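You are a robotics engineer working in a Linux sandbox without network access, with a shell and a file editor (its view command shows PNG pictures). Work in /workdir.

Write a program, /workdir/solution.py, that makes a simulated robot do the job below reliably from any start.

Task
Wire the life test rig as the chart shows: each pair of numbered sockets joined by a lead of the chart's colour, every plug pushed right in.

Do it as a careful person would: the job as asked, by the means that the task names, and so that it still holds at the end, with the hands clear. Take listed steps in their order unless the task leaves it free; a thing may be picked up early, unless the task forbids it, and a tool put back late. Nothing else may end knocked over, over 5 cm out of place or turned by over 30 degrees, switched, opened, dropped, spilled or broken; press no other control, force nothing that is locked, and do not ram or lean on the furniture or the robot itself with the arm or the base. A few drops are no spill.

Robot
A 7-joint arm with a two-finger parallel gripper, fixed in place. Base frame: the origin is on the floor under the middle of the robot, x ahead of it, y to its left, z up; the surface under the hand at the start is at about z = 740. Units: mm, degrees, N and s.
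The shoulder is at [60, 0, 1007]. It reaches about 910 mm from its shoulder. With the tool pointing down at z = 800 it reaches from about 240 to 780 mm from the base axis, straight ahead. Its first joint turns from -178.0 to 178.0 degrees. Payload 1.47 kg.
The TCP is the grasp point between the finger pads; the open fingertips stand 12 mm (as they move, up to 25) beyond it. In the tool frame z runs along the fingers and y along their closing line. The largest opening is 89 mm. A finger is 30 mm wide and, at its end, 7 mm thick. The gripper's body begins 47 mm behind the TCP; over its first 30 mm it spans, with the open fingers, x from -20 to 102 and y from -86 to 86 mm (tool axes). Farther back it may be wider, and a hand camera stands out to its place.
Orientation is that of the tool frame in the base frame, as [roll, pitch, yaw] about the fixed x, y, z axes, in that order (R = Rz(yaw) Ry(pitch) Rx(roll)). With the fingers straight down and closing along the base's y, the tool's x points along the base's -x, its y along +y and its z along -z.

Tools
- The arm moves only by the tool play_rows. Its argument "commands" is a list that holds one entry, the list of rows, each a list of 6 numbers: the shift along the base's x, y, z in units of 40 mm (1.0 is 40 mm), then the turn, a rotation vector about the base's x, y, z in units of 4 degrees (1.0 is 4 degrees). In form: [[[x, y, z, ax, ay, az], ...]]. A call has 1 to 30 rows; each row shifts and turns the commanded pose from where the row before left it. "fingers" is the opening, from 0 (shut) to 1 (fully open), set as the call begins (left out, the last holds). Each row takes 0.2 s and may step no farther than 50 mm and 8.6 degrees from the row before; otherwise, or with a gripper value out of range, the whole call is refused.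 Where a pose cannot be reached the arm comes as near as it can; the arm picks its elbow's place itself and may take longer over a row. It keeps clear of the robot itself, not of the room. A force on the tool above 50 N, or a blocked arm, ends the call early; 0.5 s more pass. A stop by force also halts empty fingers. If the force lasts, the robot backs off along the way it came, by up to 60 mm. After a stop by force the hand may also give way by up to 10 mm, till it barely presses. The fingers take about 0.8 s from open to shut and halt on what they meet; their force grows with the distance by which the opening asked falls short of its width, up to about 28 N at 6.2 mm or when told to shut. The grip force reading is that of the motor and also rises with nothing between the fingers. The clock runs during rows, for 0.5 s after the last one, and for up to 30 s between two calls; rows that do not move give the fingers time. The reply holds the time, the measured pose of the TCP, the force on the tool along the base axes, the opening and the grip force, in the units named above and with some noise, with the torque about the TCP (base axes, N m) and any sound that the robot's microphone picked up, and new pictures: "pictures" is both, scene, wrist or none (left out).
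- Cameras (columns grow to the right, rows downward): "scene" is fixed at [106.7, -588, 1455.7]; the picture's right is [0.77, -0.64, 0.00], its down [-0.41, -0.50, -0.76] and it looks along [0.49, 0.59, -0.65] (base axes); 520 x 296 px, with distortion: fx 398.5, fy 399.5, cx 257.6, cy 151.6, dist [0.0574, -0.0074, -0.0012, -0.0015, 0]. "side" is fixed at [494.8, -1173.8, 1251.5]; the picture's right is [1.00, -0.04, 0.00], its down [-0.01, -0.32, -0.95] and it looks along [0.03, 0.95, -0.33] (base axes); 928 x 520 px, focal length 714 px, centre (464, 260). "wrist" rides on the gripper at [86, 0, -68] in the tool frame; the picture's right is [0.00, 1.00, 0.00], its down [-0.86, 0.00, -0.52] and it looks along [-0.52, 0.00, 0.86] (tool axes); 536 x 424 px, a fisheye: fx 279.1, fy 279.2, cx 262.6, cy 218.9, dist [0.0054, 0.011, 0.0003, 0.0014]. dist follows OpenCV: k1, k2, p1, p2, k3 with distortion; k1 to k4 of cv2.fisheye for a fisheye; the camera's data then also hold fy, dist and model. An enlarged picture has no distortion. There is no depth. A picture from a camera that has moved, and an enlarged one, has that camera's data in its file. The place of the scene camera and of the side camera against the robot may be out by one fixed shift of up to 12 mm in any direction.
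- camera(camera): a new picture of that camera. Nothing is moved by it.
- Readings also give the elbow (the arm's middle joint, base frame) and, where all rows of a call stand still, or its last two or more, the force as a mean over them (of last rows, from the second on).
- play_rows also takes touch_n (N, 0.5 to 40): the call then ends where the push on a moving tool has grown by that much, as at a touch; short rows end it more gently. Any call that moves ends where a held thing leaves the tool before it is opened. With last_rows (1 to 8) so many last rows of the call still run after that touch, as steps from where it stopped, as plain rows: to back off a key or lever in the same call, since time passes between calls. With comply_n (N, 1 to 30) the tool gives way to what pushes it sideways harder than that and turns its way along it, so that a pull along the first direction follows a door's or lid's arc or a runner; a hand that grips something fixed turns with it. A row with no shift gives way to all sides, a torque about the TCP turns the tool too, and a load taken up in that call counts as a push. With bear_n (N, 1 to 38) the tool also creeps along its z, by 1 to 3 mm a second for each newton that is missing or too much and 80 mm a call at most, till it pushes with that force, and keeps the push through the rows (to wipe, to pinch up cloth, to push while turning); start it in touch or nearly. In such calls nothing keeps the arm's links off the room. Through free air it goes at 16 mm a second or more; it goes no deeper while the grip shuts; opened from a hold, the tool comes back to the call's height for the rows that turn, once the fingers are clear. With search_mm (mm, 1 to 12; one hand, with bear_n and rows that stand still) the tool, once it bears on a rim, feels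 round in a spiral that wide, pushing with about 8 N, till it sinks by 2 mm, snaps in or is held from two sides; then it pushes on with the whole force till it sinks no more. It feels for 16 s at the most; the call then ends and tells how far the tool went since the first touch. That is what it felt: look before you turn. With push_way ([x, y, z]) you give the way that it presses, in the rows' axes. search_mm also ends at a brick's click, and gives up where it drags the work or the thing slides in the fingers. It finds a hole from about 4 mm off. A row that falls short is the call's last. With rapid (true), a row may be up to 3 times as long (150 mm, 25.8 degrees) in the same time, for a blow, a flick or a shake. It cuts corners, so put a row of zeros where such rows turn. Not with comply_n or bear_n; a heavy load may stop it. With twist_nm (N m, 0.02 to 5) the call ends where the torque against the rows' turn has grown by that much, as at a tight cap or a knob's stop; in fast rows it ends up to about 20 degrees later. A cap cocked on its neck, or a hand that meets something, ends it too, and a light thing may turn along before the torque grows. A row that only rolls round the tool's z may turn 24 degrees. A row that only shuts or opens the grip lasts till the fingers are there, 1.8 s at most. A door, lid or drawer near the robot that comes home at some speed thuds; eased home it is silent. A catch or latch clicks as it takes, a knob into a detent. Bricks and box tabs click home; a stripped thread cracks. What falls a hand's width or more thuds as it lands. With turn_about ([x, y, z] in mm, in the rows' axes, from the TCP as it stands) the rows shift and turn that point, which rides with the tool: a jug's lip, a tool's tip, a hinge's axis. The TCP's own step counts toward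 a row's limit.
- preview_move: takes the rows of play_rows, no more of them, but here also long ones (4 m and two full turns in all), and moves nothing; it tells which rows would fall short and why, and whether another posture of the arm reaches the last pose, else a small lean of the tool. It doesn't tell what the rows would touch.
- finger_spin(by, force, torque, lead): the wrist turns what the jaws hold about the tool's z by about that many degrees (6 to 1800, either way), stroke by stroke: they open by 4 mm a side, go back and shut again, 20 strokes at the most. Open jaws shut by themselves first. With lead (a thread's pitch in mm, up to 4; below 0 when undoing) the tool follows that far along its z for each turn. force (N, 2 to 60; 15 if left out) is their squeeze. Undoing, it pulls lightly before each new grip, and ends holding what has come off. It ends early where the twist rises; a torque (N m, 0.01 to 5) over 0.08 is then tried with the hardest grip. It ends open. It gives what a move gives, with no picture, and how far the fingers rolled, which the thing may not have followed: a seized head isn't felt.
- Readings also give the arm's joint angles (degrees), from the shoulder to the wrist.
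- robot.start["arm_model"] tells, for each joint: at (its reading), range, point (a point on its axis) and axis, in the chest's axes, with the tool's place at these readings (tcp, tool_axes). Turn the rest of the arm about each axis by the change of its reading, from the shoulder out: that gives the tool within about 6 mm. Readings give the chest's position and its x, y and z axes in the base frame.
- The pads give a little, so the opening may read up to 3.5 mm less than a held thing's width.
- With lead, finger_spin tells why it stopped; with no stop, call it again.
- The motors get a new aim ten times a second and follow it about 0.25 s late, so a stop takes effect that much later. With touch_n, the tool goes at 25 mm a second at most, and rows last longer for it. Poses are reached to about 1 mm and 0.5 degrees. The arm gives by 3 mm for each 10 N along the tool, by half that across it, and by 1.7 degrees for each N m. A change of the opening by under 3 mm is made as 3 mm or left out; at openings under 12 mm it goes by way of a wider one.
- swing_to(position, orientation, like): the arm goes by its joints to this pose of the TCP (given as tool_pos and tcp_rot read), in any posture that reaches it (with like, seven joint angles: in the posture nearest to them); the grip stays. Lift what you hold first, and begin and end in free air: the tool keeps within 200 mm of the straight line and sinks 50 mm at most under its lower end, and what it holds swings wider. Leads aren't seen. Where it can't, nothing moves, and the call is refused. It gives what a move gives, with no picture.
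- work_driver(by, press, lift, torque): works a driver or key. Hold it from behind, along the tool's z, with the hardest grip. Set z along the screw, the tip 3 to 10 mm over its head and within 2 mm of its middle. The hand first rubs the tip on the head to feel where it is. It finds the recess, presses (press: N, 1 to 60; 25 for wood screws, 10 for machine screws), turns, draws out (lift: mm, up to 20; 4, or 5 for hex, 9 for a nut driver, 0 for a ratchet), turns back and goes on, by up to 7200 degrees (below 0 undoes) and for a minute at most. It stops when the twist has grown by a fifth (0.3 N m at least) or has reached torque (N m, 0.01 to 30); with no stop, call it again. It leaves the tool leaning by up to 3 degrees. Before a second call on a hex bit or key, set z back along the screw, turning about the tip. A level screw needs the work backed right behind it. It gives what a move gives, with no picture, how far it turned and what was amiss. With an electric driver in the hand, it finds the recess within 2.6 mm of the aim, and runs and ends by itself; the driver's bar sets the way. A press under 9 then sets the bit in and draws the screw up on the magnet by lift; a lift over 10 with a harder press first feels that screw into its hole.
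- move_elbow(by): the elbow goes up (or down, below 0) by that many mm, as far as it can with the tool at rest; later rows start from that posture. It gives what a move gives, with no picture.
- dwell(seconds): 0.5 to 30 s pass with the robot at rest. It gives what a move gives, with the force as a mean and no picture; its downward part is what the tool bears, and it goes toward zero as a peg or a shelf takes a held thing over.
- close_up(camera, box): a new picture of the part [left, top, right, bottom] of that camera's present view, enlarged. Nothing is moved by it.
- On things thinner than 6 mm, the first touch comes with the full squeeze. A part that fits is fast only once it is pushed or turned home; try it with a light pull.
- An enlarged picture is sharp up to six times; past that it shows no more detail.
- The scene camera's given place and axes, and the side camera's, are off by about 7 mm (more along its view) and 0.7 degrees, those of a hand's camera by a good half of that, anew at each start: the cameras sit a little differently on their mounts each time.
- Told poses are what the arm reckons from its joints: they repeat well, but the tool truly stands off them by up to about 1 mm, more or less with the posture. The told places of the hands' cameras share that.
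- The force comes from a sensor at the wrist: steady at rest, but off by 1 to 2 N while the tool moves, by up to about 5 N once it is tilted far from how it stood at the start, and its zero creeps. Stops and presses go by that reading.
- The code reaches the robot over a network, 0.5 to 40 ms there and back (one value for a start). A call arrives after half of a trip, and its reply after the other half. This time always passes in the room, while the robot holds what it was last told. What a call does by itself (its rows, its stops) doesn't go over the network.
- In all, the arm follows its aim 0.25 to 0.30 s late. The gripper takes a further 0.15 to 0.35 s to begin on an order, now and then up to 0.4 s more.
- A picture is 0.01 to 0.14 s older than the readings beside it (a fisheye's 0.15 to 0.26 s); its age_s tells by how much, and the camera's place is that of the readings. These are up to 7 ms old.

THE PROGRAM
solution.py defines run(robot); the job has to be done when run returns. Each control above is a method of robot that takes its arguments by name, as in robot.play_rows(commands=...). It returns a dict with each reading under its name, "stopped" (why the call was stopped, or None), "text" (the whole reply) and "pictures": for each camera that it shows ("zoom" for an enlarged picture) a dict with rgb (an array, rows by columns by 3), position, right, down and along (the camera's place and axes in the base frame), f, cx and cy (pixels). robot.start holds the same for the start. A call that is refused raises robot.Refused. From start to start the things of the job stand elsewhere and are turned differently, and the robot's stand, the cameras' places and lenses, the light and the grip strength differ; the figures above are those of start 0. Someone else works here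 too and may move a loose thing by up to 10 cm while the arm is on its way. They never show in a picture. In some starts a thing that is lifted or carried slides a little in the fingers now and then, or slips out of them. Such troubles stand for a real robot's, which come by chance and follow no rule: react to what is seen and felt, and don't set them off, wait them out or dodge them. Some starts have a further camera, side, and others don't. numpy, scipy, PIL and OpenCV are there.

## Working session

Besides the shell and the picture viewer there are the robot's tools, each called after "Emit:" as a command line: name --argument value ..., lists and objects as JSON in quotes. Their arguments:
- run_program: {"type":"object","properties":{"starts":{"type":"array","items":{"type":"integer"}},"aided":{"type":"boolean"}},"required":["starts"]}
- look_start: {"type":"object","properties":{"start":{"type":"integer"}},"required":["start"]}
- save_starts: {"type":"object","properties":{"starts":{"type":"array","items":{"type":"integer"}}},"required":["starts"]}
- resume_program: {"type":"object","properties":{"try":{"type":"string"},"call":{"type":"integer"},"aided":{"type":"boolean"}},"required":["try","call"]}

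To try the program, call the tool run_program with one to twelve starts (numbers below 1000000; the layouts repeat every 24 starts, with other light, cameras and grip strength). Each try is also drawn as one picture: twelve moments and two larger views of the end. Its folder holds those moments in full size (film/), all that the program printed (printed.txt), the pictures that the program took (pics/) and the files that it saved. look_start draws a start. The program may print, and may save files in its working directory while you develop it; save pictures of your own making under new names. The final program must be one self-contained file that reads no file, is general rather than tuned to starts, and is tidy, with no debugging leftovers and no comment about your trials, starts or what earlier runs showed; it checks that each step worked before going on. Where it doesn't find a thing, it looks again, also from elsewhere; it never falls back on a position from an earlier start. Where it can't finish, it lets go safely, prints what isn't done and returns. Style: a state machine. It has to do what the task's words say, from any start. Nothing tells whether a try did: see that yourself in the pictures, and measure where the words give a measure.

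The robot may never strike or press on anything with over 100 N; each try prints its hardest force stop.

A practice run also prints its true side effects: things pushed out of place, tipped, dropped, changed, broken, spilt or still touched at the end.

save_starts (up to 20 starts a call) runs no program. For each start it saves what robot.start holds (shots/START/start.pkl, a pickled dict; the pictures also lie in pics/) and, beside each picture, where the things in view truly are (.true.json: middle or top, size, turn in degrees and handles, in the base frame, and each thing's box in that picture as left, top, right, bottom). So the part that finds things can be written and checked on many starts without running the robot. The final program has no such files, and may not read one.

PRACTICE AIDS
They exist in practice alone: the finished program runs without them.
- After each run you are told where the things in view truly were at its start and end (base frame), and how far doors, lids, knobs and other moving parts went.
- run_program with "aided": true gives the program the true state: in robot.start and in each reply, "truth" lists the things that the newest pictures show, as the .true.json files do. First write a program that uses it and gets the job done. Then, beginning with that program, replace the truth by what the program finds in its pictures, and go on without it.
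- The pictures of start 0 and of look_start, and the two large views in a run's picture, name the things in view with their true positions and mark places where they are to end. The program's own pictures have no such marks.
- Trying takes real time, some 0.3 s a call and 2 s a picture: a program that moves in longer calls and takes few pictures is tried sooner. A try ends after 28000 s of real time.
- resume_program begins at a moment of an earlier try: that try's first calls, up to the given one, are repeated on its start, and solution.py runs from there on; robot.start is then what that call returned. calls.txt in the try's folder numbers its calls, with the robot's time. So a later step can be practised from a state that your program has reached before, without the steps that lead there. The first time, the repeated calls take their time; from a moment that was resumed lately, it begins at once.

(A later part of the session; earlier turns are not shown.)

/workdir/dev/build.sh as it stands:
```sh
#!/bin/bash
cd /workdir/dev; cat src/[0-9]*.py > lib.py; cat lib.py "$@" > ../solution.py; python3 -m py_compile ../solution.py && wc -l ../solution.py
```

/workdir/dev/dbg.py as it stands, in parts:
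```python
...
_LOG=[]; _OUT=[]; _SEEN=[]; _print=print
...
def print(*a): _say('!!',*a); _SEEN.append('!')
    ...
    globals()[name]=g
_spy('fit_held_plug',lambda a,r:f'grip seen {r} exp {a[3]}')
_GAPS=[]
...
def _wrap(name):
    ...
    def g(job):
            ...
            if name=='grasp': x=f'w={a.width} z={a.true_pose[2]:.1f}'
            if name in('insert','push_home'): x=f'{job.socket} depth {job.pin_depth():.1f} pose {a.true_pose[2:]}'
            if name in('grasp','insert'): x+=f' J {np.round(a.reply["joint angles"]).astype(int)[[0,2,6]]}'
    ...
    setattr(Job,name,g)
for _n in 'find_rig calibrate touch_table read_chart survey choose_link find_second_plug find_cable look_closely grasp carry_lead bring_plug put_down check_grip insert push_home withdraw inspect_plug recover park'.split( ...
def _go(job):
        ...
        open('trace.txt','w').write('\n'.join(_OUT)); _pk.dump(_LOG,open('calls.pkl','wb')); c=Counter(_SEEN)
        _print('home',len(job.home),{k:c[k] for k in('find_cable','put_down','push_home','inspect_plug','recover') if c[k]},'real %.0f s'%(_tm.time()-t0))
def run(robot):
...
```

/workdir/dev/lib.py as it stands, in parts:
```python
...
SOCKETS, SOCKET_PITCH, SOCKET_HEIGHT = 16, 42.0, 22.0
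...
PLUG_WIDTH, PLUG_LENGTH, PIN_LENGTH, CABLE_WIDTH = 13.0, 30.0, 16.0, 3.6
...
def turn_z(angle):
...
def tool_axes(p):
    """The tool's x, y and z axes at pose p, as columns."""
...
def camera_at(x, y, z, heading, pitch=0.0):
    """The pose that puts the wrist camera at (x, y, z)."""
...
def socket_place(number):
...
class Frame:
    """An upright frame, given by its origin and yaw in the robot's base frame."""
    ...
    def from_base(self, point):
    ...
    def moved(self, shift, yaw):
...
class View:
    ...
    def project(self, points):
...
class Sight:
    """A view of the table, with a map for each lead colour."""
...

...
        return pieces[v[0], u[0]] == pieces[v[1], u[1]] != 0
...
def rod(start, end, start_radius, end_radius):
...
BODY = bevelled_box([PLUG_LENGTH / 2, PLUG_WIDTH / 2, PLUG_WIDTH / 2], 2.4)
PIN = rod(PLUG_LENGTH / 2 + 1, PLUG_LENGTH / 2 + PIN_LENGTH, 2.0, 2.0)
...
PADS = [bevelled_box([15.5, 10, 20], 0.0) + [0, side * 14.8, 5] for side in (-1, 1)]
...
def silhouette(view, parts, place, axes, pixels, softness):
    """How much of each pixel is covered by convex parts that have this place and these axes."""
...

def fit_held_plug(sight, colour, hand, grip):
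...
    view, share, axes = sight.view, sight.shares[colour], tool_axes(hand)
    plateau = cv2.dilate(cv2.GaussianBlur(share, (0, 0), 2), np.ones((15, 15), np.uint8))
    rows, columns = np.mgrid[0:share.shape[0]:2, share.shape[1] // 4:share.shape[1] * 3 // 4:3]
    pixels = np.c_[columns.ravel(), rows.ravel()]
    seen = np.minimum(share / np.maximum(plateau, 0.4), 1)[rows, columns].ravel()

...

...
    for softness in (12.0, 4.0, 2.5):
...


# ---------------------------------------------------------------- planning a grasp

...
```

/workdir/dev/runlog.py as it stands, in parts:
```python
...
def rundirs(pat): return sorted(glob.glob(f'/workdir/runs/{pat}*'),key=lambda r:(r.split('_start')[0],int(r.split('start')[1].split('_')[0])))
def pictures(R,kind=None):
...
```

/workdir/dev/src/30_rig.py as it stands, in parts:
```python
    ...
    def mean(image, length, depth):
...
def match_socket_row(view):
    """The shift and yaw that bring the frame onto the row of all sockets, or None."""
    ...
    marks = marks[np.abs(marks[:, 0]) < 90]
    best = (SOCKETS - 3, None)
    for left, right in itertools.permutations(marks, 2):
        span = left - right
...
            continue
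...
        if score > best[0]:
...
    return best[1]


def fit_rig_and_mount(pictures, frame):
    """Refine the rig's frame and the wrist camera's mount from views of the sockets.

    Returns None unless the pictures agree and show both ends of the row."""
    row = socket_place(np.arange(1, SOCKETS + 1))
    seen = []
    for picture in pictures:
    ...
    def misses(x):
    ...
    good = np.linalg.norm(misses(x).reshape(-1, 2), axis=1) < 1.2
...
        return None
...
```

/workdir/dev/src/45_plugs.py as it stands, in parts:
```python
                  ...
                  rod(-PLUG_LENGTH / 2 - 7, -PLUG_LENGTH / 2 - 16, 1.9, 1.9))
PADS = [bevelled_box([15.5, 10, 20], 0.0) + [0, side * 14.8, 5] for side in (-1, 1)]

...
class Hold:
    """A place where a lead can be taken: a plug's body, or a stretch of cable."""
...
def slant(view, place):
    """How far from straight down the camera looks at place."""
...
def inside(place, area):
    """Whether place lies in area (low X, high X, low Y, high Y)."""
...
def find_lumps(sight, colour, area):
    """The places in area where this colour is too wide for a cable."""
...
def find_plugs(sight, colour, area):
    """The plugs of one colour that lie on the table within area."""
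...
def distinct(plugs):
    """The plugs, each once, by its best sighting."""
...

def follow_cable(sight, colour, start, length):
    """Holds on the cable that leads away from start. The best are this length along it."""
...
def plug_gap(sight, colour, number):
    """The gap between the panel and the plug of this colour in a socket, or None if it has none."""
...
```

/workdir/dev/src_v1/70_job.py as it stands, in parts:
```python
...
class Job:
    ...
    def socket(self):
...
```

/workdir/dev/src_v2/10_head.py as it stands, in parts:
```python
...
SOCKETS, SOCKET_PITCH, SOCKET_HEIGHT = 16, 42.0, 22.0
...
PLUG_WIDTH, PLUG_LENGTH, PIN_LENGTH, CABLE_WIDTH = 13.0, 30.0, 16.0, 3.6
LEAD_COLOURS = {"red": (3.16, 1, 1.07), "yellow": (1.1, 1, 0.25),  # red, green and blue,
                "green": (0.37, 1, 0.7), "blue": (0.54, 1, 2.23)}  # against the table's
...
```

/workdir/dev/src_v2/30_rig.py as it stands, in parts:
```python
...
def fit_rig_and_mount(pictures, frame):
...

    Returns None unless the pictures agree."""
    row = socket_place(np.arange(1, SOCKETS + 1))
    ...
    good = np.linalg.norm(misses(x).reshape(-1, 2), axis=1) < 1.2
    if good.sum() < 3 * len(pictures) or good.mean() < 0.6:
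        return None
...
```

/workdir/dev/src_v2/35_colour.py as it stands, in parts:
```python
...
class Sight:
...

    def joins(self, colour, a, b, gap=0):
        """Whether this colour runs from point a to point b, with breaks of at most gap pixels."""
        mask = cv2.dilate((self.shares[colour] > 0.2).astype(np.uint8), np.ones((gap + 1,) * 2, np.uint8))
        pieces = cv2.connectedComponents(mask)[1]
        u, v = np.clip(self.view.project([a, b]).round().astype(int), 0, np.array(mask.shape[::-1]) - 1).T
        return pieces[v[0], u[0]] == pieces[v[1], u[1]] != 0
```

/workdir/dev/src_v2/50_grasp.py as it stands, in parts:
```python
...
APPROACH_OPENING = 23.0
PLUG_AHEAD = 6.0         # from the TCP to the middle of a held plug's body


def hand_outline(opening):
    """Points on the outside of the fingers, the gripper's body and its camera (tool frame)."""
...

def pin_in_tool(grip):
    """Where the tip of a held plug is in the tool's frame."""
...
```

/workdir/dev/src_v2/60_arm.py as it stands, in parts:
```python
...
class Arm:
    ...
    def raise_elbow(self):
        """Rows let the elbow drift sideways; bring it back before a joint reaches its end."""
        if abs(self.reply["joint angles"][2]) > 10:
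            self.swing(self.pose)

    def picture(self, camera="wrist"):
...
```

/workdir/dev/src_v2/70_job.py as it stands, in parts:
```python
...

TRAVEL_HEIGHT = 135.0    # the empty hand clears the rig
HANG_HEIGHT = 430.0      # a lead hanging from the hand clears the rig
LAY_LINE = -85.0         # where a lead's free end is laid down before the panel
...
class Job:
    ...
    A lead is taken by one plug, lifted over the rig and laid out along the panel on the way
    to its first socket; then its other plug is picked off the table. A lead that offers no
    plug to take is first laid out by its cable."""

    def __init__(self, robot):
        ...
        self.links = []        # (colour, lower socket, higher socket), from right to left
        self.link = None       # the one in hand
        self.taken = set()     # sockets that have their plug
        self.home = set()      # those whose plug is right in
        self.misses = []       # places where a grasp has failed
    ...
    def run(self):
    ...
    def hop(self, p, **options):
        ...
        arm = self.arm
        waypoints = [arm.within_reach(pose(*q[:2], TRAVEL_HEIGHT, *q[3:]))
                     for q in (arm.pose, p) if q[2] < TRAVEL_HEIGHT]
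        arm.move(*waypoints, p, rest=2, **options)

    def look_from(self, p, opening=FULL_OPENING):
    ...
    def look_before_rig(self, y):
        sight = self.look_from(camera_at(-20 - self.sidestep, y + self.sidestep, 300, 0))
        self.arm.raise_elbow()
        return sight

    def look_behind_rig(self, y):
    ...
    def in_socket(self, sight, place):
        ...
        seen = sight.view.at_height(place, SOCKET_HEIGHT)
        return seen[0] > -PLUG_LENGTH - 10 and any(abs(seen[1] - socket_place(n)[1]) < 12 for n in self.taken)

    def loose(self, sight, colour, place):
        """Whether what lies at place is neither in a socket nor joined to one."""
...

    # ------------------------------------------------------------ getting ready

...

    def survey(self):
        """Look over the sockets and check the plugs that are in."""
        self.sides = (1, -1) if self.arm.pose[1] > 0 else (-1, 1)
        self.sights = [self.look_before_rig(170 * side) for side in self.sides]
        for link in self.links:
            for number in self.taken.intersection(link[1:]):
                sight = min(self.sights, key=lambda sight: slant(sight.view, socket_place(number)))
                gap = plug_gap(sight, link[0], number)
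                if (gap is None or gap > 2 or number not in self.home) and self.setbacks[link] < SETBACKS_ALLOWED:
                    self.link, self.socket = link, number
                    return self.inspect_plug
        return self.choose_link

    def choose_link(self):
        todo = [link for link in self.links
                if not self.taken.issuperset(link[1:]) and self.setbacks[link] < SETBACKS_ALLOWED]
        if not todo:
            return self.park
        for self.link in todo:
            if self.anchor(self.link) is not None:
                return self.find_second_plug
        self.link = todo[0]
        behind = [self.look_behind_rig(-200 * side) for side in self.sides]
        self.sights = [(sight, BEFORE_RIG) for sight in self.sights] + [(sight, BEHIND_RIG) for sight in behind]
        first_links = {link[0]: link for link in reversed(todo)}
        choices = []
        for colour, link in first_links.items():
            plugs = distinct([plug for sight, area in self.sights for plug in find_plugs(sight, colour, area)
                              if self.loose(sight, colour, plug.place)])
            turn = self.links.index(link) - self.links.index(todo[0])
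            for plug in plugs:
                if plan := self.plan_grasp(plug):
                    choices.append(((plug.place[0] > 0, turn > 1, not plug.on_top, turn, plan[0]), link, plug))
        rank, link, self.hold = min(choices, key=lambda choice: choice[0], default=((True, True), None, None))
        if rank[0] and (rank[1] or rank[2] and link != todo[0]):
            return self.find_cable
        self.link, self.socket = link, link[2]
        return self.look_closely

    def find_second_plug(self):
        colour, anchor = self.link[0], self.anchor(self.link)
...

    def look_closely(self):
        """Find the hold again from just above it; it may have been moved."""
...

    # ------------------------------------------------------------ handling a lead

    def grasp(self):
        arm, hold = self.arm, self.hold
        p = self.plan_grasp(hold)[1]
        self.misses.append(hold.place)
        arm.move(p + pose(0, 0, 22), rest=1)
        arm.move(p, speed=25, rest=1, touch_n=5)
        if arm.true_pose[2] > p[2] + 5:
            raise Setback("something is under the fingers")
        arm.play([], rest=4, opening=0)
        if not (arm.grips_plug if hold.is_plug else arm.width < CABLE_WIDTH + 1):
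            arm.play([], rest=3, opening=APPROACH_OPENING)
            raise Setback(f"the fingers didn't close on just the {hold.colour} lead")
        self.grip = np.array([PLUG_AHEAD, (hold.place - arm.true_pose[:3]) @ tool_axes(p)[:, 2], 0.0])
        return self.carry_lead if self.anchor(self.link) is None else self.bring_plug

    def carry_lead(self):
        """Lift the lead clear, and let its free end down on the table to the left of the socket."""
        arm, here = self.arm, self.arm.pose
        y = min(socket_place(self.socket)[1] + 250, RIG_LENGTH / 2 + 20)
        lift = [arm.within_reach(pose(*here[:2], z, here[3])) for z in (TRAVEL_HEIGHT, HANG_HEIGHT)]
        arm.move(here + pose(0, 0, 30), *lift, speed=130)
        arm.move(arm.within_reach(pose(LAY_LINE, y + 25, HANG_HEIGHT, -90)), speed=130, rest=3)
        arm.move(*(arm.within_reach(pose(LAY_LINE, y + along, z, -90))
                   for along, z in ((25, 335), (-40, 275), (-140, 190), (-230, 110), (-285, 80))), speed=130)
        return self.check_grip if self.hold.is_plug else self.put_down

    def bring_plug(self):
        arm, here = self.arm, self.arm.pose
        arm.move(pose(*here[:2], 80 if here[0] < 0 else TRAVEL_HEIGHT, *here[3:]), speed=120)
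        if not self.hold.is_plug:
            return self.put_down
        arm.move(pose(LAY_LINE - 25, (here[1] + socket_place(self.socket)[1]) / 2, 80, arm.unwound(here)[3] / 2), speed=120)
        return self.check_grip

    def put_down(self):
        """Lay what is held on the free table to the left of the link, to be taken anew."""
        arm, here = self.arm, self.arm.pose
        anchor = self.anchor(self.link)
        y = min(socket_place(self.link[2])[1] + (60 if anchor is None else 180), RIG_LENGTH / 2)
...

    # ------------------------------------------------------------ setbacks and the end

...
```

View /workdir/dev/t.png

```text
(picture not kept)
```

```bash
cd /workdir/dev && cp -r src src_v2 && python3 - <<'E'
import re
def sub(f,a,b):
    s=open(f).read(); assert s.count(a)==1,(f,a,s.count(a)); open(f,'w').write(s.replace(a,b))
# socket row: looser scale, both ends must be confirmed
sub('src/30_rig.py','''        span = left - right
        if span[1] < 0.98 * np.linalg.norm(span) or abs(np.linalg.norm(span) - np.ptp(row[:, 1])) > 14:
            continue
        yaw = np.degrees(np.arctan2(-span[0], span[1]))
        shift = (left + right) / 2 * [1, 1, 0]
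        expected = row * np.linalg.norm(span) / np.ptp(row[:, 1]) @ turn_z(yaw).T + shift
        miss = np.linalg.norm((expected[:, None] - marks)[..., :2], axis=-1).min(1)
        score = np.exp(-(miss / 6) ** 2).sum()
        if score > best[0]:
            best = (score, (shift, yaw))
''','''        span = left - right
        scale = np.linalg.norm(span) / ((SOCKETS - 1) * SOCKET_PITCH)
        if span[1] < 0.98 * np.linalg.norm(span) or abs(scale - 1) > 0.055:
            continue
        miss = np.linalg.norm(np.linspace(left, right, SOCKETS)[:, None] - marks, axis=-1).min(1)
        score = np.exp(-(miss / 9) ** 2).sum()
        if score > best[0]:
            middle = view.place + ((left + right) / 2 - view.place) / scale
            best = (score, (middle * [1, 1, 0], np.degrees(np.arctan2(-span[0], span[1]))))
''')
sub('src/30_rig.py','''    row = socket_place(np.arange(1, SOCKETS + 1))
    best = (SOCKETS - 3, None)''','''    best = (SOCKETS - 3, None)''')
sub('src/30_rig.py','''    if good.sum() < 3 * len(pictures) or good.mean() < 0.6:''','''    found = np.concatenate([sockets for _, sockets, _ in seen])[good, 1]
    if len(found) < 3 * len(pictures) or good.mean() < 0.6 or np.ptp(found) < np.ptp(row[:, 1]):''')
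sub('src/30_rig.py','Returns None unless the pictures agree.','Returns None unless the pictures agree and show both ends of the row.')
sub('src/35_colour.py','''    def joins(self, colour, a, b, gap=0):
        """Whether this colour runs from point a to point b, with breaks of at most gap pixels."""
        mask = cv2.dilate((self.shares[colour] > 0.2).astype(np.uint8), np.ones((gap + 1,) * 2, np.uint8))
        pieces = cv2.connectedComponents(mask)[1]
        u, v = np.clip(self.view.project([a, b]).round().astype(int), 0, np.array(mask.shape[::-1]) - 1).T''','''    def joins(self, colour, a, b):
        """Whether this colour runs unbroken from point a to point b."""
        pieces = cv2.connectedComponents((self.shares[colour] > 0.2).astype(np.uint8))[1]
        u, v = np.clip(self.view.project([a, b]).round().astype(int), 0, np.array(pieces.shape[::-1]) - 1).T''')
s=open('src/45_plugs.py').read()
s=s[:s.index('def fit_held_plug')]+'''def fit_held_plug(sight, colour, hand, grip):
    """Where the held plug is in the tool's frame, or None unless it sits about at grip."""
    view, share, axes = sight.view, sight.shares[colour], tool_axes(hand)
    plateau = cv2.dilate(cv2.GaussianBlur(share, (0, 0), 2), np.ones((15, 15), np.uint8))
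    rows, columns = np.mgrid[0:share.shape[0]:2, share.shape[1] // 4:share.shape[1] * 3 // 4:3]
    pixels = np.c_[columns.ravel(), rows.ravel()]
    seen = np.minimum(share / np.maximum(plateau, 0.4), 1)[rows, columns].ravel()

    def cover(shift, softness):
        place = hand[:3] + axes @ (grip + [*shift, 0])
        return (silhouette(view, [BODY], place, axes, pixels, softness)
                * (1 - silhouette(view, [PIN], place, axes, pixels, softness)))

    shift, weight = np.zeros(2), 1.0
    for softness in (12.0, 4.0, 2.5):
        shift = least_squares(lambda x: (cover(x, softness) - seen) * weight, shift, loss="soft_l1",
                              f_scale=0.3, xtol=1e-4, max_nfev=15).x
        tail = rod(-40, 2 - PLUG_LENGTH / 2, 3.8, 3.8) + grip + [shift[0], 0, -2]
        weight = 1 - silhouette(view, [*PADS, tail], hand[:3] + axes[:, 1] * shift[1], axes, pixels, 1.0)
    nearby = cover(shift, 16.0)
    misfit = (((cover(shift, 2.5) - seen) * weight) ** 2 * (nearby > 0.05)).sum() / max(nearby.sum(), 1.0)
    MIS.append((misfit,*shift))
    return grip + [shift[0] - 1, 0, 0] if misfit < 0.1 and -4 < shift[0] < 8 else None


'''
open('src/45_plugs.py','w').write(s)
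E
cat src/[0-9]*.py > lib.py; cat > d12.py <<'E'
import lib; from runlog import *
lib.MIS=MIS=[]
out=[]
for R in rundirs('018')+rundirs('017'):
    row=[]
    for e,v in pictures(R,'zoom'):
        j=e['job']
        if j['table'] is None: continue
        g=np.array([6,0,j['grip'][1]]); s=Sight(v,j['table'])
        fit_held_plug(s,j['link'][0],e['hand'],g); a=MIS[-1]
        fit_held_plug(s,j['link'][0],e['hand'],g-[0,0,8]); b=MIS[-1]
        row.append('%.2f/%+.1f(%.2f/%+.1f)'%(a[0],a[1],b[0],b[1]))
        if len(row)>=9: break
    print(R[-8:],*row)
E
timeout 500 python3 d12.py
```

```text
8_start1 0.02/-0.3(0.02/+5.1) 0.01/+1.5(0.02/+6.8) 0.02/+2.9(0.03/+8.0) 0.01/+2.2(0.02/+7.4) 0.01/+2.4(0.02/+7.6) 0.02/+0.6(0.03/+5.9) 0.04/+0.9(0.03/+6.4) 0.01/+2.2(0.02/+7.5) 0.01/+3.2(0.02/+8.4)
8_start2 0.04/+2.0(0.05/+7.2) 0.03/+1.0(0.04/+6.4) 0.03/+0.4(0.04/+5.8) 0.02/+1.0(0.02/+6.3) 0.02/+1.2(0.02/+6.6) 0.02/+2.8(0.03/+8.0) 0.02/+1.6(0.02/+6.9) 0.01/+1.4(0.01/+6.8) 0.02/+1.6(0.02/+7.0)
8_start3 0.01/+2.3(0.02/+8.1) 0.02/+1.6(0.03/+7.5) 0.01/+2.3(0.02/+8.2) 0.01/+1.9(0.02/+7.8) 0.01/+0.6(0.01/+6.6) 0.01/+1.0(0.02/+7.0) 0.01/+0.7(0.02/+6.6) 0.01/+2.7(0.03/+8.5) 0.01/+1.8(0.02/+7.5)
8_start4 0.01/+3.3(0.02/+8.8) 0.03/+2.4(0.03/+8.1) 0.02/+0.9(0.03/+6.7) 0.01/+2.1(0.02/+7.8) 0.01/+2.0(0.02/+7.7) 0.01/+1.2(0.01/+7.0) 0.01/+2.0(0.02/+7.8) 0.01/+0.8(0.02/+6.6) 0.01/+1.9(0.02/+7.6)
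8_start5
8_start7 0.01/+2.6(0.02/+7.9) 0.01/+2.9(0.02/+8.1) 0.02/+1.9(0.02/+7.1) 0.02/+1.8(0.02/+7.1) 0.03/+0.9(0.03/+6.0) 0.01/+1.1(0.02/+6.5) 0.02/-0.3(0.02/+5.2) 0.01/+3.3(0.02/+8.4) 0.01/+1.6(0.02/+7.0)
_start12 0.02/+0.5(0.02/+6.1) 0.01/+1.6(0.02/+7.1) 0.02/+1.2(0.03/+6.6) 0.02/+0.4(0.03/+6.1) 0.01/+1.6(0.02/+7.2) 0.01/+2.1(0.02/+7.5) 0.01/+1.7(0.01/+7.3) 0.01/-0.1(0.02/+5.5) 0.01/+2.1(0.02/+7.6)
_start21 0.01/+1.4(0.02/+6.8) 0.01/+0.9(0.02/+6.3) 0.01/+1.6(0.01/+6.9) 0.05/-2.8(0.03/+2.9) 0.01/+2.9(0.01/+8.2) 0.01/+0.9(0.01/+6.3) 0.01/+2.0(0.02/+7.3) 0.01/+2.1(0.02/+7.4) 0.01/+1.4(0.01/+6.6)
7_start0 0.02/+0.6(0.02/+6.3) 0.02/+0.3(0.03/+6.0) 0.02/+1.4(0.02/+7.1) 0.01/+1.2(0.02/+6.8) 0.02/+2.3(0.02/+7.8) 0.01/+2.0(0.02/+7.6) 0.02/+1.5(0.02/+7.0) 0.02/+2.0(0.03/+7.5) 0.01/+1.9(0.02/+7.4)
7_start4 0.05/+1.3(0.06/+7.0) 0.01/+1.5(0.02/+7.3) 0.02/+1.0(0.02/+6.9) 0.01/+0.5(0.02/+6.4) 0.01/+1.1(0.01/+6.9) 0.02/+1.2(0.02/+7.1) 0.02/+1.3(0.02/+7.1) 0.02/+1.3(0.02/+7.1) 0.03/+0.6(0.03/+6.4)
7_start7 0.02/+2.2(0.02/+7.5) 0.01/+2.0(0.02/+7.2) 0.01/+1.5(0.01/+6.8) 0.01/+1.2(0.02/+6.5) 0.01/+2.3(0.02/+7.6) 0.02/+1.7(0.02/+7.0) 0.02/+1.7(0.03/+7.0) 0.02/+2.4(0.02/+7.7) 0.02/+2.2(0.02/+7.6)
_start10 0.04/+1.1(0.05/+6.7) 0.02/+1.1(0.02/+6.7) 0.02/+0.7(0.02/+6.4) 0.02/+0.4(0.02/+6.0) 0.01/+1.1(0.02/+6.8) 0.02/+0.7(0.03/+6.5) 0.02/+1.1(0.02/+6.8) 0.03/+0.4(0.04/+6.1) 0.03/+0.2(0.03/+5.8)
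_start12 0.09/+2.0(0.10/+7.4) 0.02/+1.5(0.02/+7.0) 0.02/+1.3(0.02/+6.8) 0.01/+0.9(0.02/+6.5) 0.11/+1.8(0.11/+7.3) 0.02/+1.4(0.02/+7.0) 0.02/+1.8(0.03/+7.3) 0.03/+1.5(0.04/+7.0) 0.02/+1.1(0.02/+6.6)
_start21 0.02/+1.7(0.02/+7.1) 0.01/+1.6(0.02/+7.0) 0.02/+1.6(0.02/+6.9) 0.01/+1.2(0.02/+6.6) 0.04/+1.6(0.05/+6.9) 0.01/+1.6(0.02/+7.0) 0.02/+2.2(0.02/+7.4) 0.03/+2.0(0.04/+7.3) 0.02/+1.3(0.02/+6.6)
```

```bash
cd /workdir/dev && python3 - <<'E'
def sub(f,a,b):
    s=open(f).read(); assert s.count(a)==1,(f,a,s.count(a)); open(f,'w').write(s.replace(a,b))
sub('src/45_plugs.py','''    MIS.append((misfit,*shift))
    return grip + [shift[0] - 1, 0, 0] if misfit < 0.1 and -4 < shift[0] < 8 else None
''','''    ahead = shift[0] - OUTLINE_BIAS
    return grip + [ahead, 0, 0] if misfit < 0.12 and abs(ahead) < 4.5 else None
''')
sub('src/45_plugs.py','''PADS = [''','''OUTLINE_BIAS = 1.5  # a held plug looks this much farther ahead than it is
PADS = [''')
s=open('src/50_grasp.py').read()
s=s[:s.index('def pin_in_tool')]+'''def socket_pose(number, grip):
    """The pose that has a plug, held at grip in the tool's frame, right in its socket."""
    return pose(*socket_place(number) + [-PLUG_LENGTH / 2 - grip[0], 0, grip[2]])


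'''
s=s.replace('''PLUG_AHEAD = 6.0         # from the TCP to the middle of a held plug's body
''','''PLUG_AHEAD = 6.0         # from the TCP to the middle of a held plug's body
BODY_GRIP = np.array([PLUG_AHEAD, 0.0, FINGER_REACH - 7])
SHOULDER_GRIP = np.array([PLUG_LENGTH / 2 + 15, 0.0, FINGER_REACH - 8])  # fingers just behind the body
''')
open('src/50_grasp.py','w').write(s)
sub('src/60_arm.py','''        if abs(self.reply["joint angles"][2]) > 10:
            self.swing(self.pose)
''','''        if abs(self.reply["joint angles"][2]) > 25:
            self.swing(self.pose)

    def press(self, line, limit):
        """Push along X on the line through this pose till a snap or this force, then let go.

        The arm sags under the push, which would jam a plug, so each step steers against that.
        Returns whether it snapped."""
        p, idle = self.pose, self.force
        for _ in range(int(limit / 1.5)):
            force, off = self.force - idle, line - self.true_pose
            if self.heard_snap or -force[0] > limit:
                break
            p = p + pose(2.5, 0.3 * force[1], 0.3 * force[2] + 0.8 * off[2] + 0.5, 0, 0, 0.8 * off[5])
            self.play([p], rest=1)
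        snapped = self.heard_snap
        self.move(self.true_pose, rest=2, opening=APPROACH_OPENING)
        return snapped
''')
J='src/70_job.py'
sub(J,'''TRAVEL_HEIGHT = 135.0    # the empty hand clears the rig
''','''TRAVEL_HEIGHT = 170.0    # the empty hand clears the rig
LOW_HEIGHT = 62.0        # a held plug clears those that are in
''')
sub(J,'''    to its first socket; then its other plug is picked off the table. A lead that offers no
    plug to take is first laid out by its cable."""''','''    to its first socket; then its other plug is picked off the table. A lead that offers no
    plug to take is first laid out by its cable; one whose second plug lands badly is pulled
    out and laid again."""''')
sub(J,'''        waypoints = [arm.within_reach(pose(*q[:2], TRAVEL_HEIGHT, *q[3:]))
                     for q in (arm.pose, p) if q[2] < TRAVEL_HEIGHT]
        arm.move(*waypoints, p, rest=2, **options)
''','''        arm.move(*(arm.within_reach(pose(*q[:2], max(q[2], TRAVEL_HEIGHT), *q[3:])) for q in (arm.pose, p)))
        arm.raise_elbow()
        arm.move(p, rest=2, **options)
''')
sub(J,'''        sight = self.look_from(camera_at(-20 - self.sidestep, y + self.sidestep, 300, 0))
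        self.arm.raise_elbow()
        return sight
''','''        return self.look_from(camera_at(-20 - self.sidestep, min(y + self.sidestep, RIG_LENGTH / 2), 300, 0))
''')
s=open(J).read()
a=s.index('    def loose('); b=s.index('    # ------------------------------------------------------------ getting ready')
s=s[:a]+'''    def loose_plugs(self, colour):
        """The plugs of this colour that lie on the table in the latest sights."""
        return distinct([plug for sight, area in self.sights for plug in find_plugs(sight, colour, area)
                         if not self.in_socket(sight, plug.place)])

'''+s[b:]
s=s.replace("return seen[0] > -PLUG_LENGTH - 10 and any(","return -PLUG_LENGTH - 10 < seen[0] < 10 and any(")
a=s.index('    def survey(')
s=s[:a]+'''    def survey(self):
        """Look over the sockets and check the plugs that are in."""
        self.sides = (1, -1) if self.arm.pose[1] > 0 else (-1, 1)
        sights = [self.look_before_rig(170 * side) for side in self.sides]
        self.sights = [(sight, BEFORE_RIG) for sight in sights]
        for link in self.links:
            for number in self.taken.intersection(link[1:]):
                sight = min(sights, key=lambda sight: slant(sight.view, socket_place(number)))
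                gap = plug_gap(sight, link[0], number)
                if (gap is None or gap > 2.5 or number not in self.home) and self.setbacks[link] < SETBACKS_ALLOWED:
                    self.link, self.socket = link, number
                    return self.inspect_plug
        return self.choose_link

    def choose_link(self):
        """Finish a lead that is begun; else take a stray, or the next one that lies uncovered."""
        todo = [link for link in self.links
                if not self.taken.issuperset(link[1:]) and self.setbacks[link] < SETBACKS_ALLOWED]
        if not todo:
            return self.park
        for self.link in todo:
            if self.anchor(self.link) is not None:
                return self.find_second_plug
        self.link = todo[0]
        self.sights += [(self.look_behind_rig(-200 * side), BEHIND_RIG) for side in self.sides]
        choices = []
        for colour, link in {link[0]: link for link in reversed(todo)}.items():
            plugs, turn = self.loose_plugs(colour), self.links.index(link) - self.links.index(todo[0])
            for plug in plugs:
                if self.may_lift(plug) and (plan := self.plan_grasp(plug)):
                    cost = plan[0] + 2 * curls_right(plug, plugs)
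                    choices.append(((plug.place[0] > 0, turn > 1, not plug.on_top, turn, cost), link, plug))
        rank, link, self.hold = min(choices, key=lambda choice: choice[0], default=((True, True), None, None))
        if rank[0] and (rank[1] or rank[2] and link != todo[0]):
            return self.find_cable
        self.link, self.socket = link, link[2]
        return self.look_closely

    def may_lift(self, hold):
        """Whether hold can't be on a lead that has a plug in."""
        return not any(link[0] == hold.colour and self.anchor(link) is not None and hold.place[0] < RIG_DEPTH
                       for link in self.links)

    def find_cable(self):
        """No plug can be taken: find a stretch of cable near one."""
        colour = self.link[0]
        holds = [hold for sight, area in self.sights for place in find_lumps(sight, colour, ON_TABLE)
                 if not self.in_socket(sight, place)
                 for hold in follow_cable(sight, colour, place, 50)
                 if inside(hold.place, area) and self.may_lift(hold) and not self.among_wired(hold)]
        self.hold, self.socket = self.best_of(holds), self.link[2]
        if self.hold is None:
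            raise Setback(f"no {colour} lead is seen that can be taken")
        return self.look_closely

    def among_wired(self, hold):
        """Whether hold lies where a wired lead of its colour may run."""
        return any(colour == hold.colour and a in self.taken
                   and inside(hold.place, (-200, 0, socket_place(b)[1] - 40, socket_place(a)[1] + 40))
                   for colour, a, b in self.links)

    def find_second_plug(self):
        colour, anchor = self.link[0], self.anchor(self.link)
        for aside in (150, 30):
            self.sights = [(self.look_before_rig(anchor[1] + aside), BEFORE_RIG)]
            plugs = [plug for plug in self.loose_plugs(colour) if np.linalg.norm(plug.place - anchor) < LEAD_LENGTH]
            if len(plugs) > 1:
                plugs = [plug for plug in plugs if self.sights[0][0].joins(colour, anchor, plug.place)]
            self.hold = self.best_of(plugs) if len(plugs) == 1 else None
            if self.hold:
                (self.socket,) = set(self.link[1:]) - self.taken
                return self.look_closely
        return self.unplug

'''+s[s.index('    def look_closely('):s.index('    # ------------------------------------------------------------ handling a lead')]+'''    # ------------------------------------------------------------ handling a lead

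    def close_on_hold(self, p):
        arm = self.arm
        arm.move(p + pose(0, 0, 22), rest=1)
        arm.move(p, speed=25, rest=1, touch_n=5)
        if arm.true_pose[2] > p[2] + 5:
            raise Setback("something is under the fingers")
        arm.play([], rest=4, opening=0)
        if not (arm.grips_plug if self.hold.is_plug else arm.width < CABLE_WIDTH + 1):
            arm.play([], rest=3, opening=APPROACH_OPENING)
            raise Setback(f"the fingers didn't close on just the {self.hold.colour} lead")
        self.grip = np.array([PLUG_AHEAD, 0, (self.hold.place - arm.true_pose[:3]) @ tool_axes(p)[:, 2]])

    def grasp(self):
        p = self.plan_grasp(self.hold)[1]
        self.misses.append(self.hold.place)
        self.close_on_hold(p)
        self.misses.pop()
        return self.carry_lead if self.anchor(self.link) is None else self.bring_plug

    def unplug(self):
        """Take the lead by the plug that is in, to lay its other end down anew."""
        arm = self.arm
        self.setbacks[self.link] += 1
        self.hold = Hold(self.link[0], self.anchor(self.link), 0.0, True, 0.0)
        (self.socket,) = self.taken.intersection(self.link[1:])
        p = socket_pose(self.socket, BODY_GRIP)
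        self.hop(p + pose(0, 0, 60), opening=APPROACH_OPENING)
        self.close_on_hold(p)
        self.home.discard(self.socket)
        arm.move(p - pose(60, 0, 0), speed=20)
        if not arm.grips_plug or arm.true_pose[0] > p[0] - 45:
            arm.move(arm.true_pose, rest=2, opening=APPROACH_OPENING)
            raise Setback("the plug didn't come out")
        self.taken.discard(self.socket)
        return self.carry_lead

    def carry_lead(self):
        """Lift the lead clear, and let its free end down on the table to the left of the socket."""
        arm, here = self.arm, self.arm.pose
        x, y = LAY_LINE - self.sidestep / 2, min(socket_place(self.socket)[1] + 250, RIG_LENGTH / 2 + 20)
        lift = [arm.within_reach(pose(*here[:2], z, here[3])) for z in (TRAVEL_HEIGHT, HANG_HEIGHT)]
        arm.move(here + pose(0, 0, 30), *lift, speed=130)
        arm.move(arm.within_reach(pose(x, y + 25, HANG_HEIGHT, -90)), speed=130)
        arm.raise_elbow()
        arm.play([], rest=3)
        arm.move(*(arm.within_reach(pose(x, y + along, z, -90))
                   for along, z in ((25, 335), (-40, 275), (-140, 190), (-230, 110), (-270, 80))), speed=130)
        return self.bring_plug if self.hold.is_plug else self.put_down

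    def bring_plug(self):
        """Come to the socket from well before it, so that the cable's slack bows away from the panel."""
        arm, y = self.arm, socket_place(self.socket)[1]
        arm.move(pose(*arm.pose[:2], max(arm.pose[2], LOW_HEIGHT), *arm.pose[3:]),
                 pose(-125, y, LOW_HEIGHT), pose(-55, y, LOW_HEIGHT), speed=120, rest=2)
        if not arm.grips_plug:
            raise Setback("the plug has left the fingers")
        hand = arm.true_pose
        view = arm.close_view(hand[:3] + tool_axes(hand) @ [PLUG_AHEAD + 6, 0, 20], 75)
        grip = fit_held_plug(Sight(view, self.table), self.link[0], hand, self.grip)
        if grip is None:
            raise Setback("the plug has slid in the fingers")
        self.grip = grip
        return self.insert

    def put_down(self):
        """Lay what is held on the free table to the left of the link, to be taken anew."""
        arm, here = self.arm, self.arm.pose
        begun = self.anchor(self.link) is not None
        y = min(socket_place(self.link[2])[1] + (190 if begun else 100), RIG_LENGTH / 2)
        spot = pose(LAY_LINE - 15, y, FINGER_REACH + 4, 70 if begun else -90)
        self.hold = None
        height = max(here[2], LOW_HEIGHT)
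        arm.move(pose(*here[:2], height, *here[3:]), pose(*spot[:2], height, spot[3]), spot + pose(0, 0, 25), speed=120)
        arm.move(spot, speed=25, touch_n=3)
        arm.play([], rest=3, opening=APPROACH_OPENING)
        self.setbacks[self.link] += 1
        return self.survey

    def insert(self):
        """Feel the pin into the socket with a light push, then press the plug in."""
        arm = self.arm
        seated = socket_pose(self.socket, self.grip)
        tip = self.grip + [PLUG_LENGTH / 2 + PIN_LENGTH, 0, 0]
        for search in (4, 8):
            arm.move(seated - pose(PIN_LENGTH + 12, 0, 0), speed=80)
            arm.move(seated - pose(PIN_LENGTH + 3, 0, 0), speed=25, rest=1)
            arm.play([], rest=4, bear_n=8, search_mm=search, push_way=arm.frame.axes[:, 0].tolist())
            hand = arm.true_pose
            depth, _, height = hand[:3] + tool_axes(hand) @ tip
            if arm.heard_snap or depth > PIN_LENGTH / 3:
                self.taken.add(self.socket)
                if not arm.press(seated + pose(0, 0, height - SOCKET_HEIGHT), 28):
                    return self.push_home
                self.home.add(self.socket)
                return self.withdraw
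        arm.move(seated - pose(PIN_LENGTH + 20, 0, 0), speed=60)
        raise Setback(f"the pin doesn't find socket {self.socket}")

    def push_home(self):
        """Press on the plug's shoulders, with the fingers loosely round its cable."""
        arm, seated = self.arm, socket_pose(self.socket, SHOULDER_GRIP)
        arm.move(seated - pose(14, 0, 0), speed=50)
        arm.play([], rest=3, opening=8)
        arm.move(seated - pose(9, 0, 0), speed=25, rest=1)
        if arm.press(seated, 40):
            self.home.add(self.socket)
        return self.withdraw

    def withdraw(self):
        self.arm.move(self.arm.pose + pose(-2, 0, 40), speed=100)
        self.hold = None
        return self.find_second_plug if self.socket in self.home and self.anchor(self.link) is not None else self.survey

    def inspect_plug(self):
        """Look closely at a plug that may not be right in."""
        place = socket_place(self.socket)
        gap = plug_gap(self.look_from(camera_at(-25, place[1] + self.sidestep / 2, 190, 0)), self.link[0], self.socket)
        self.setbacks[self.link] += 1
        self.home.discard(self.socket)
        if gap is None:
            self.taken.discard(self.socket)
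        elif gap <= 2:
            self.home.add(self.socket)
        else:
            self.hop(socket_pose(self.socket, SHOULDER_GRIP) + pose(-14, 0, 30), opening=APPROACH_OPENING)
            return self.push_home
        return self.survey

'''+s[s.index('    # ------------------------------------------------------------ setbacks and the end'):]
s=s.replace('''        self.link = None       # the one in hand
''','''        self.link = None       # the one in hand
        self.hold = None       # where its lead is taken
''')
open(J,'w').write(s)
sub('src/10_head.py','''LEAD_COLOURS''' +''' = {''','''LEAD_LENGTH = 320.0
LEAD_COLOURS = {''')
sub('src/45_plugs.py','''def follow_cable(''','''def curls_right(plug, plugs):
    """Whether the lead's other plug lies to the right of this one, looking along its pin.

    A cable keeps its bend, and one that curls left makes a clean loop to a socket on the left."""
    ways = [other.place - plug.place for other in plugs if other is not plug]
    return bool(ways) and min(ways, key=np.linalg.norm) @ turn_z(plug.heading)[:, 1] < 0


def follow_cable(''')
# debug hooks
sub('dbg.py','bring_plug put_down check_grip insert','bring_plug put_down unplug insert')
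sub('dbg.py',"x=f'{job.socket} depth {job.pin_depth():.1f} pose {a.true_pose[2:]}'","x=f'{job.socket} at {a.true_pose-socket_pose(job.socket,job.grip if name==\"insert\" else SHOULDER_GRIP)} Fmax {min(np.array(e[\"reply\"][\"ft_force\"])@a.frame.axes[:,0] for e in _LOG[n-rob.n:] if \"ft_force\" in e[\"reply\"]):.0f}'")
sub('dbg.py',"('find_cable','put_down',","('find_cable','unplug','put_down',")
sub('dbg.py',"lambda a,r:f'grip seen {r} exp {a[3]}'","lambda a,r:(r is None or abs(r[0]-6)>2) and f'grip seen {r} exp {a[3]}'")
E
./build.sh dbg.py; cat > t_cal.py <<'E'
from runlog import *
for R in rundirs('018')+rundirs('017'):
    P=[(e,v) for e,v in pictures(R,'wrist') if e['state'] in('find_rig','calibrate')]
    m=match_socket_row(P[0][1]); C=[(e,v) for e,v in P if e['state']=='calibrate'][:6]
    f=C and fit_rig_and_mount([v.picture for e,v in C],Frame(*P[0][0]['frame']).moved(*m))
    print(R[-8:],m[0],round(m[1],1),f and Frame(*P[0][0]['frame']).moved(*m).from_base(f[0].origin))
E
python3 t_cal.py
```

```text
1262 ../solution.py
8_start1 [-1.23  7.56  0.  ] 0.2 [5.73 2.39 0.  ]
8_start2 [-0.13  6.13  0.  ] 0.9 [ 4.39 -1.79  0.  ]
8_start3 [16.22  7.45  0.  ] 1.2 [-0.96  3.66  0.  ]
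8_start4 [ -1.97 -12.25   0.  ] 1.3 [1.49 7.22 0.  ]
8_start5 [4.92 1.3  0.  ] 3.5 []
8_start7 [8.23 9.46 0.  ] -0.8 [ 5.35 -4.06  0.  ]
_start12 [ -1.35 -34.62   0.  ] 1.9 [ 0.29 -1.8   0.  ]
_start21 [7.26 2.75 0.  ] 0.3 [0.2 2.9 0. ]
7_start0 [ 4.88 -8.63  0.  ] 1.1 [4.05 3.69 0.  ]
7_start4 [ -2.23 -12.32   0.  ] 1.3 [1.19 7.51 0.  ]
7_start7 [8.3  9.13 0.  ] -0.8 [ 5.04 -3.79  0.  ]
_start10 [ 4.21 25.51  0.  ] 1.4 [ 0.81 -3.28  0.  ]
_start12 [-2.83  4.28  0.  ] 2.1 None
_start21 [7.34 2.72 0.  ] 0.3 [0.2  2.76 0.  ]
```

```bash
cd /workdir/dev && python3 - <<'E'
def sub(f,a,b):
    s=open(f).read(); assert s.count(a)==1,(f,a,s.count(a)); open(f,'w').write(s.replace(a,b))
sub('src/60_arm.py','        return snapped\n','        return snapped or self.heard_snap\n')
E
./build.sh dbg.py; python3 -m pyflakes lib.py 2>/dev/null
```

```text
1262 ../solution.py
```

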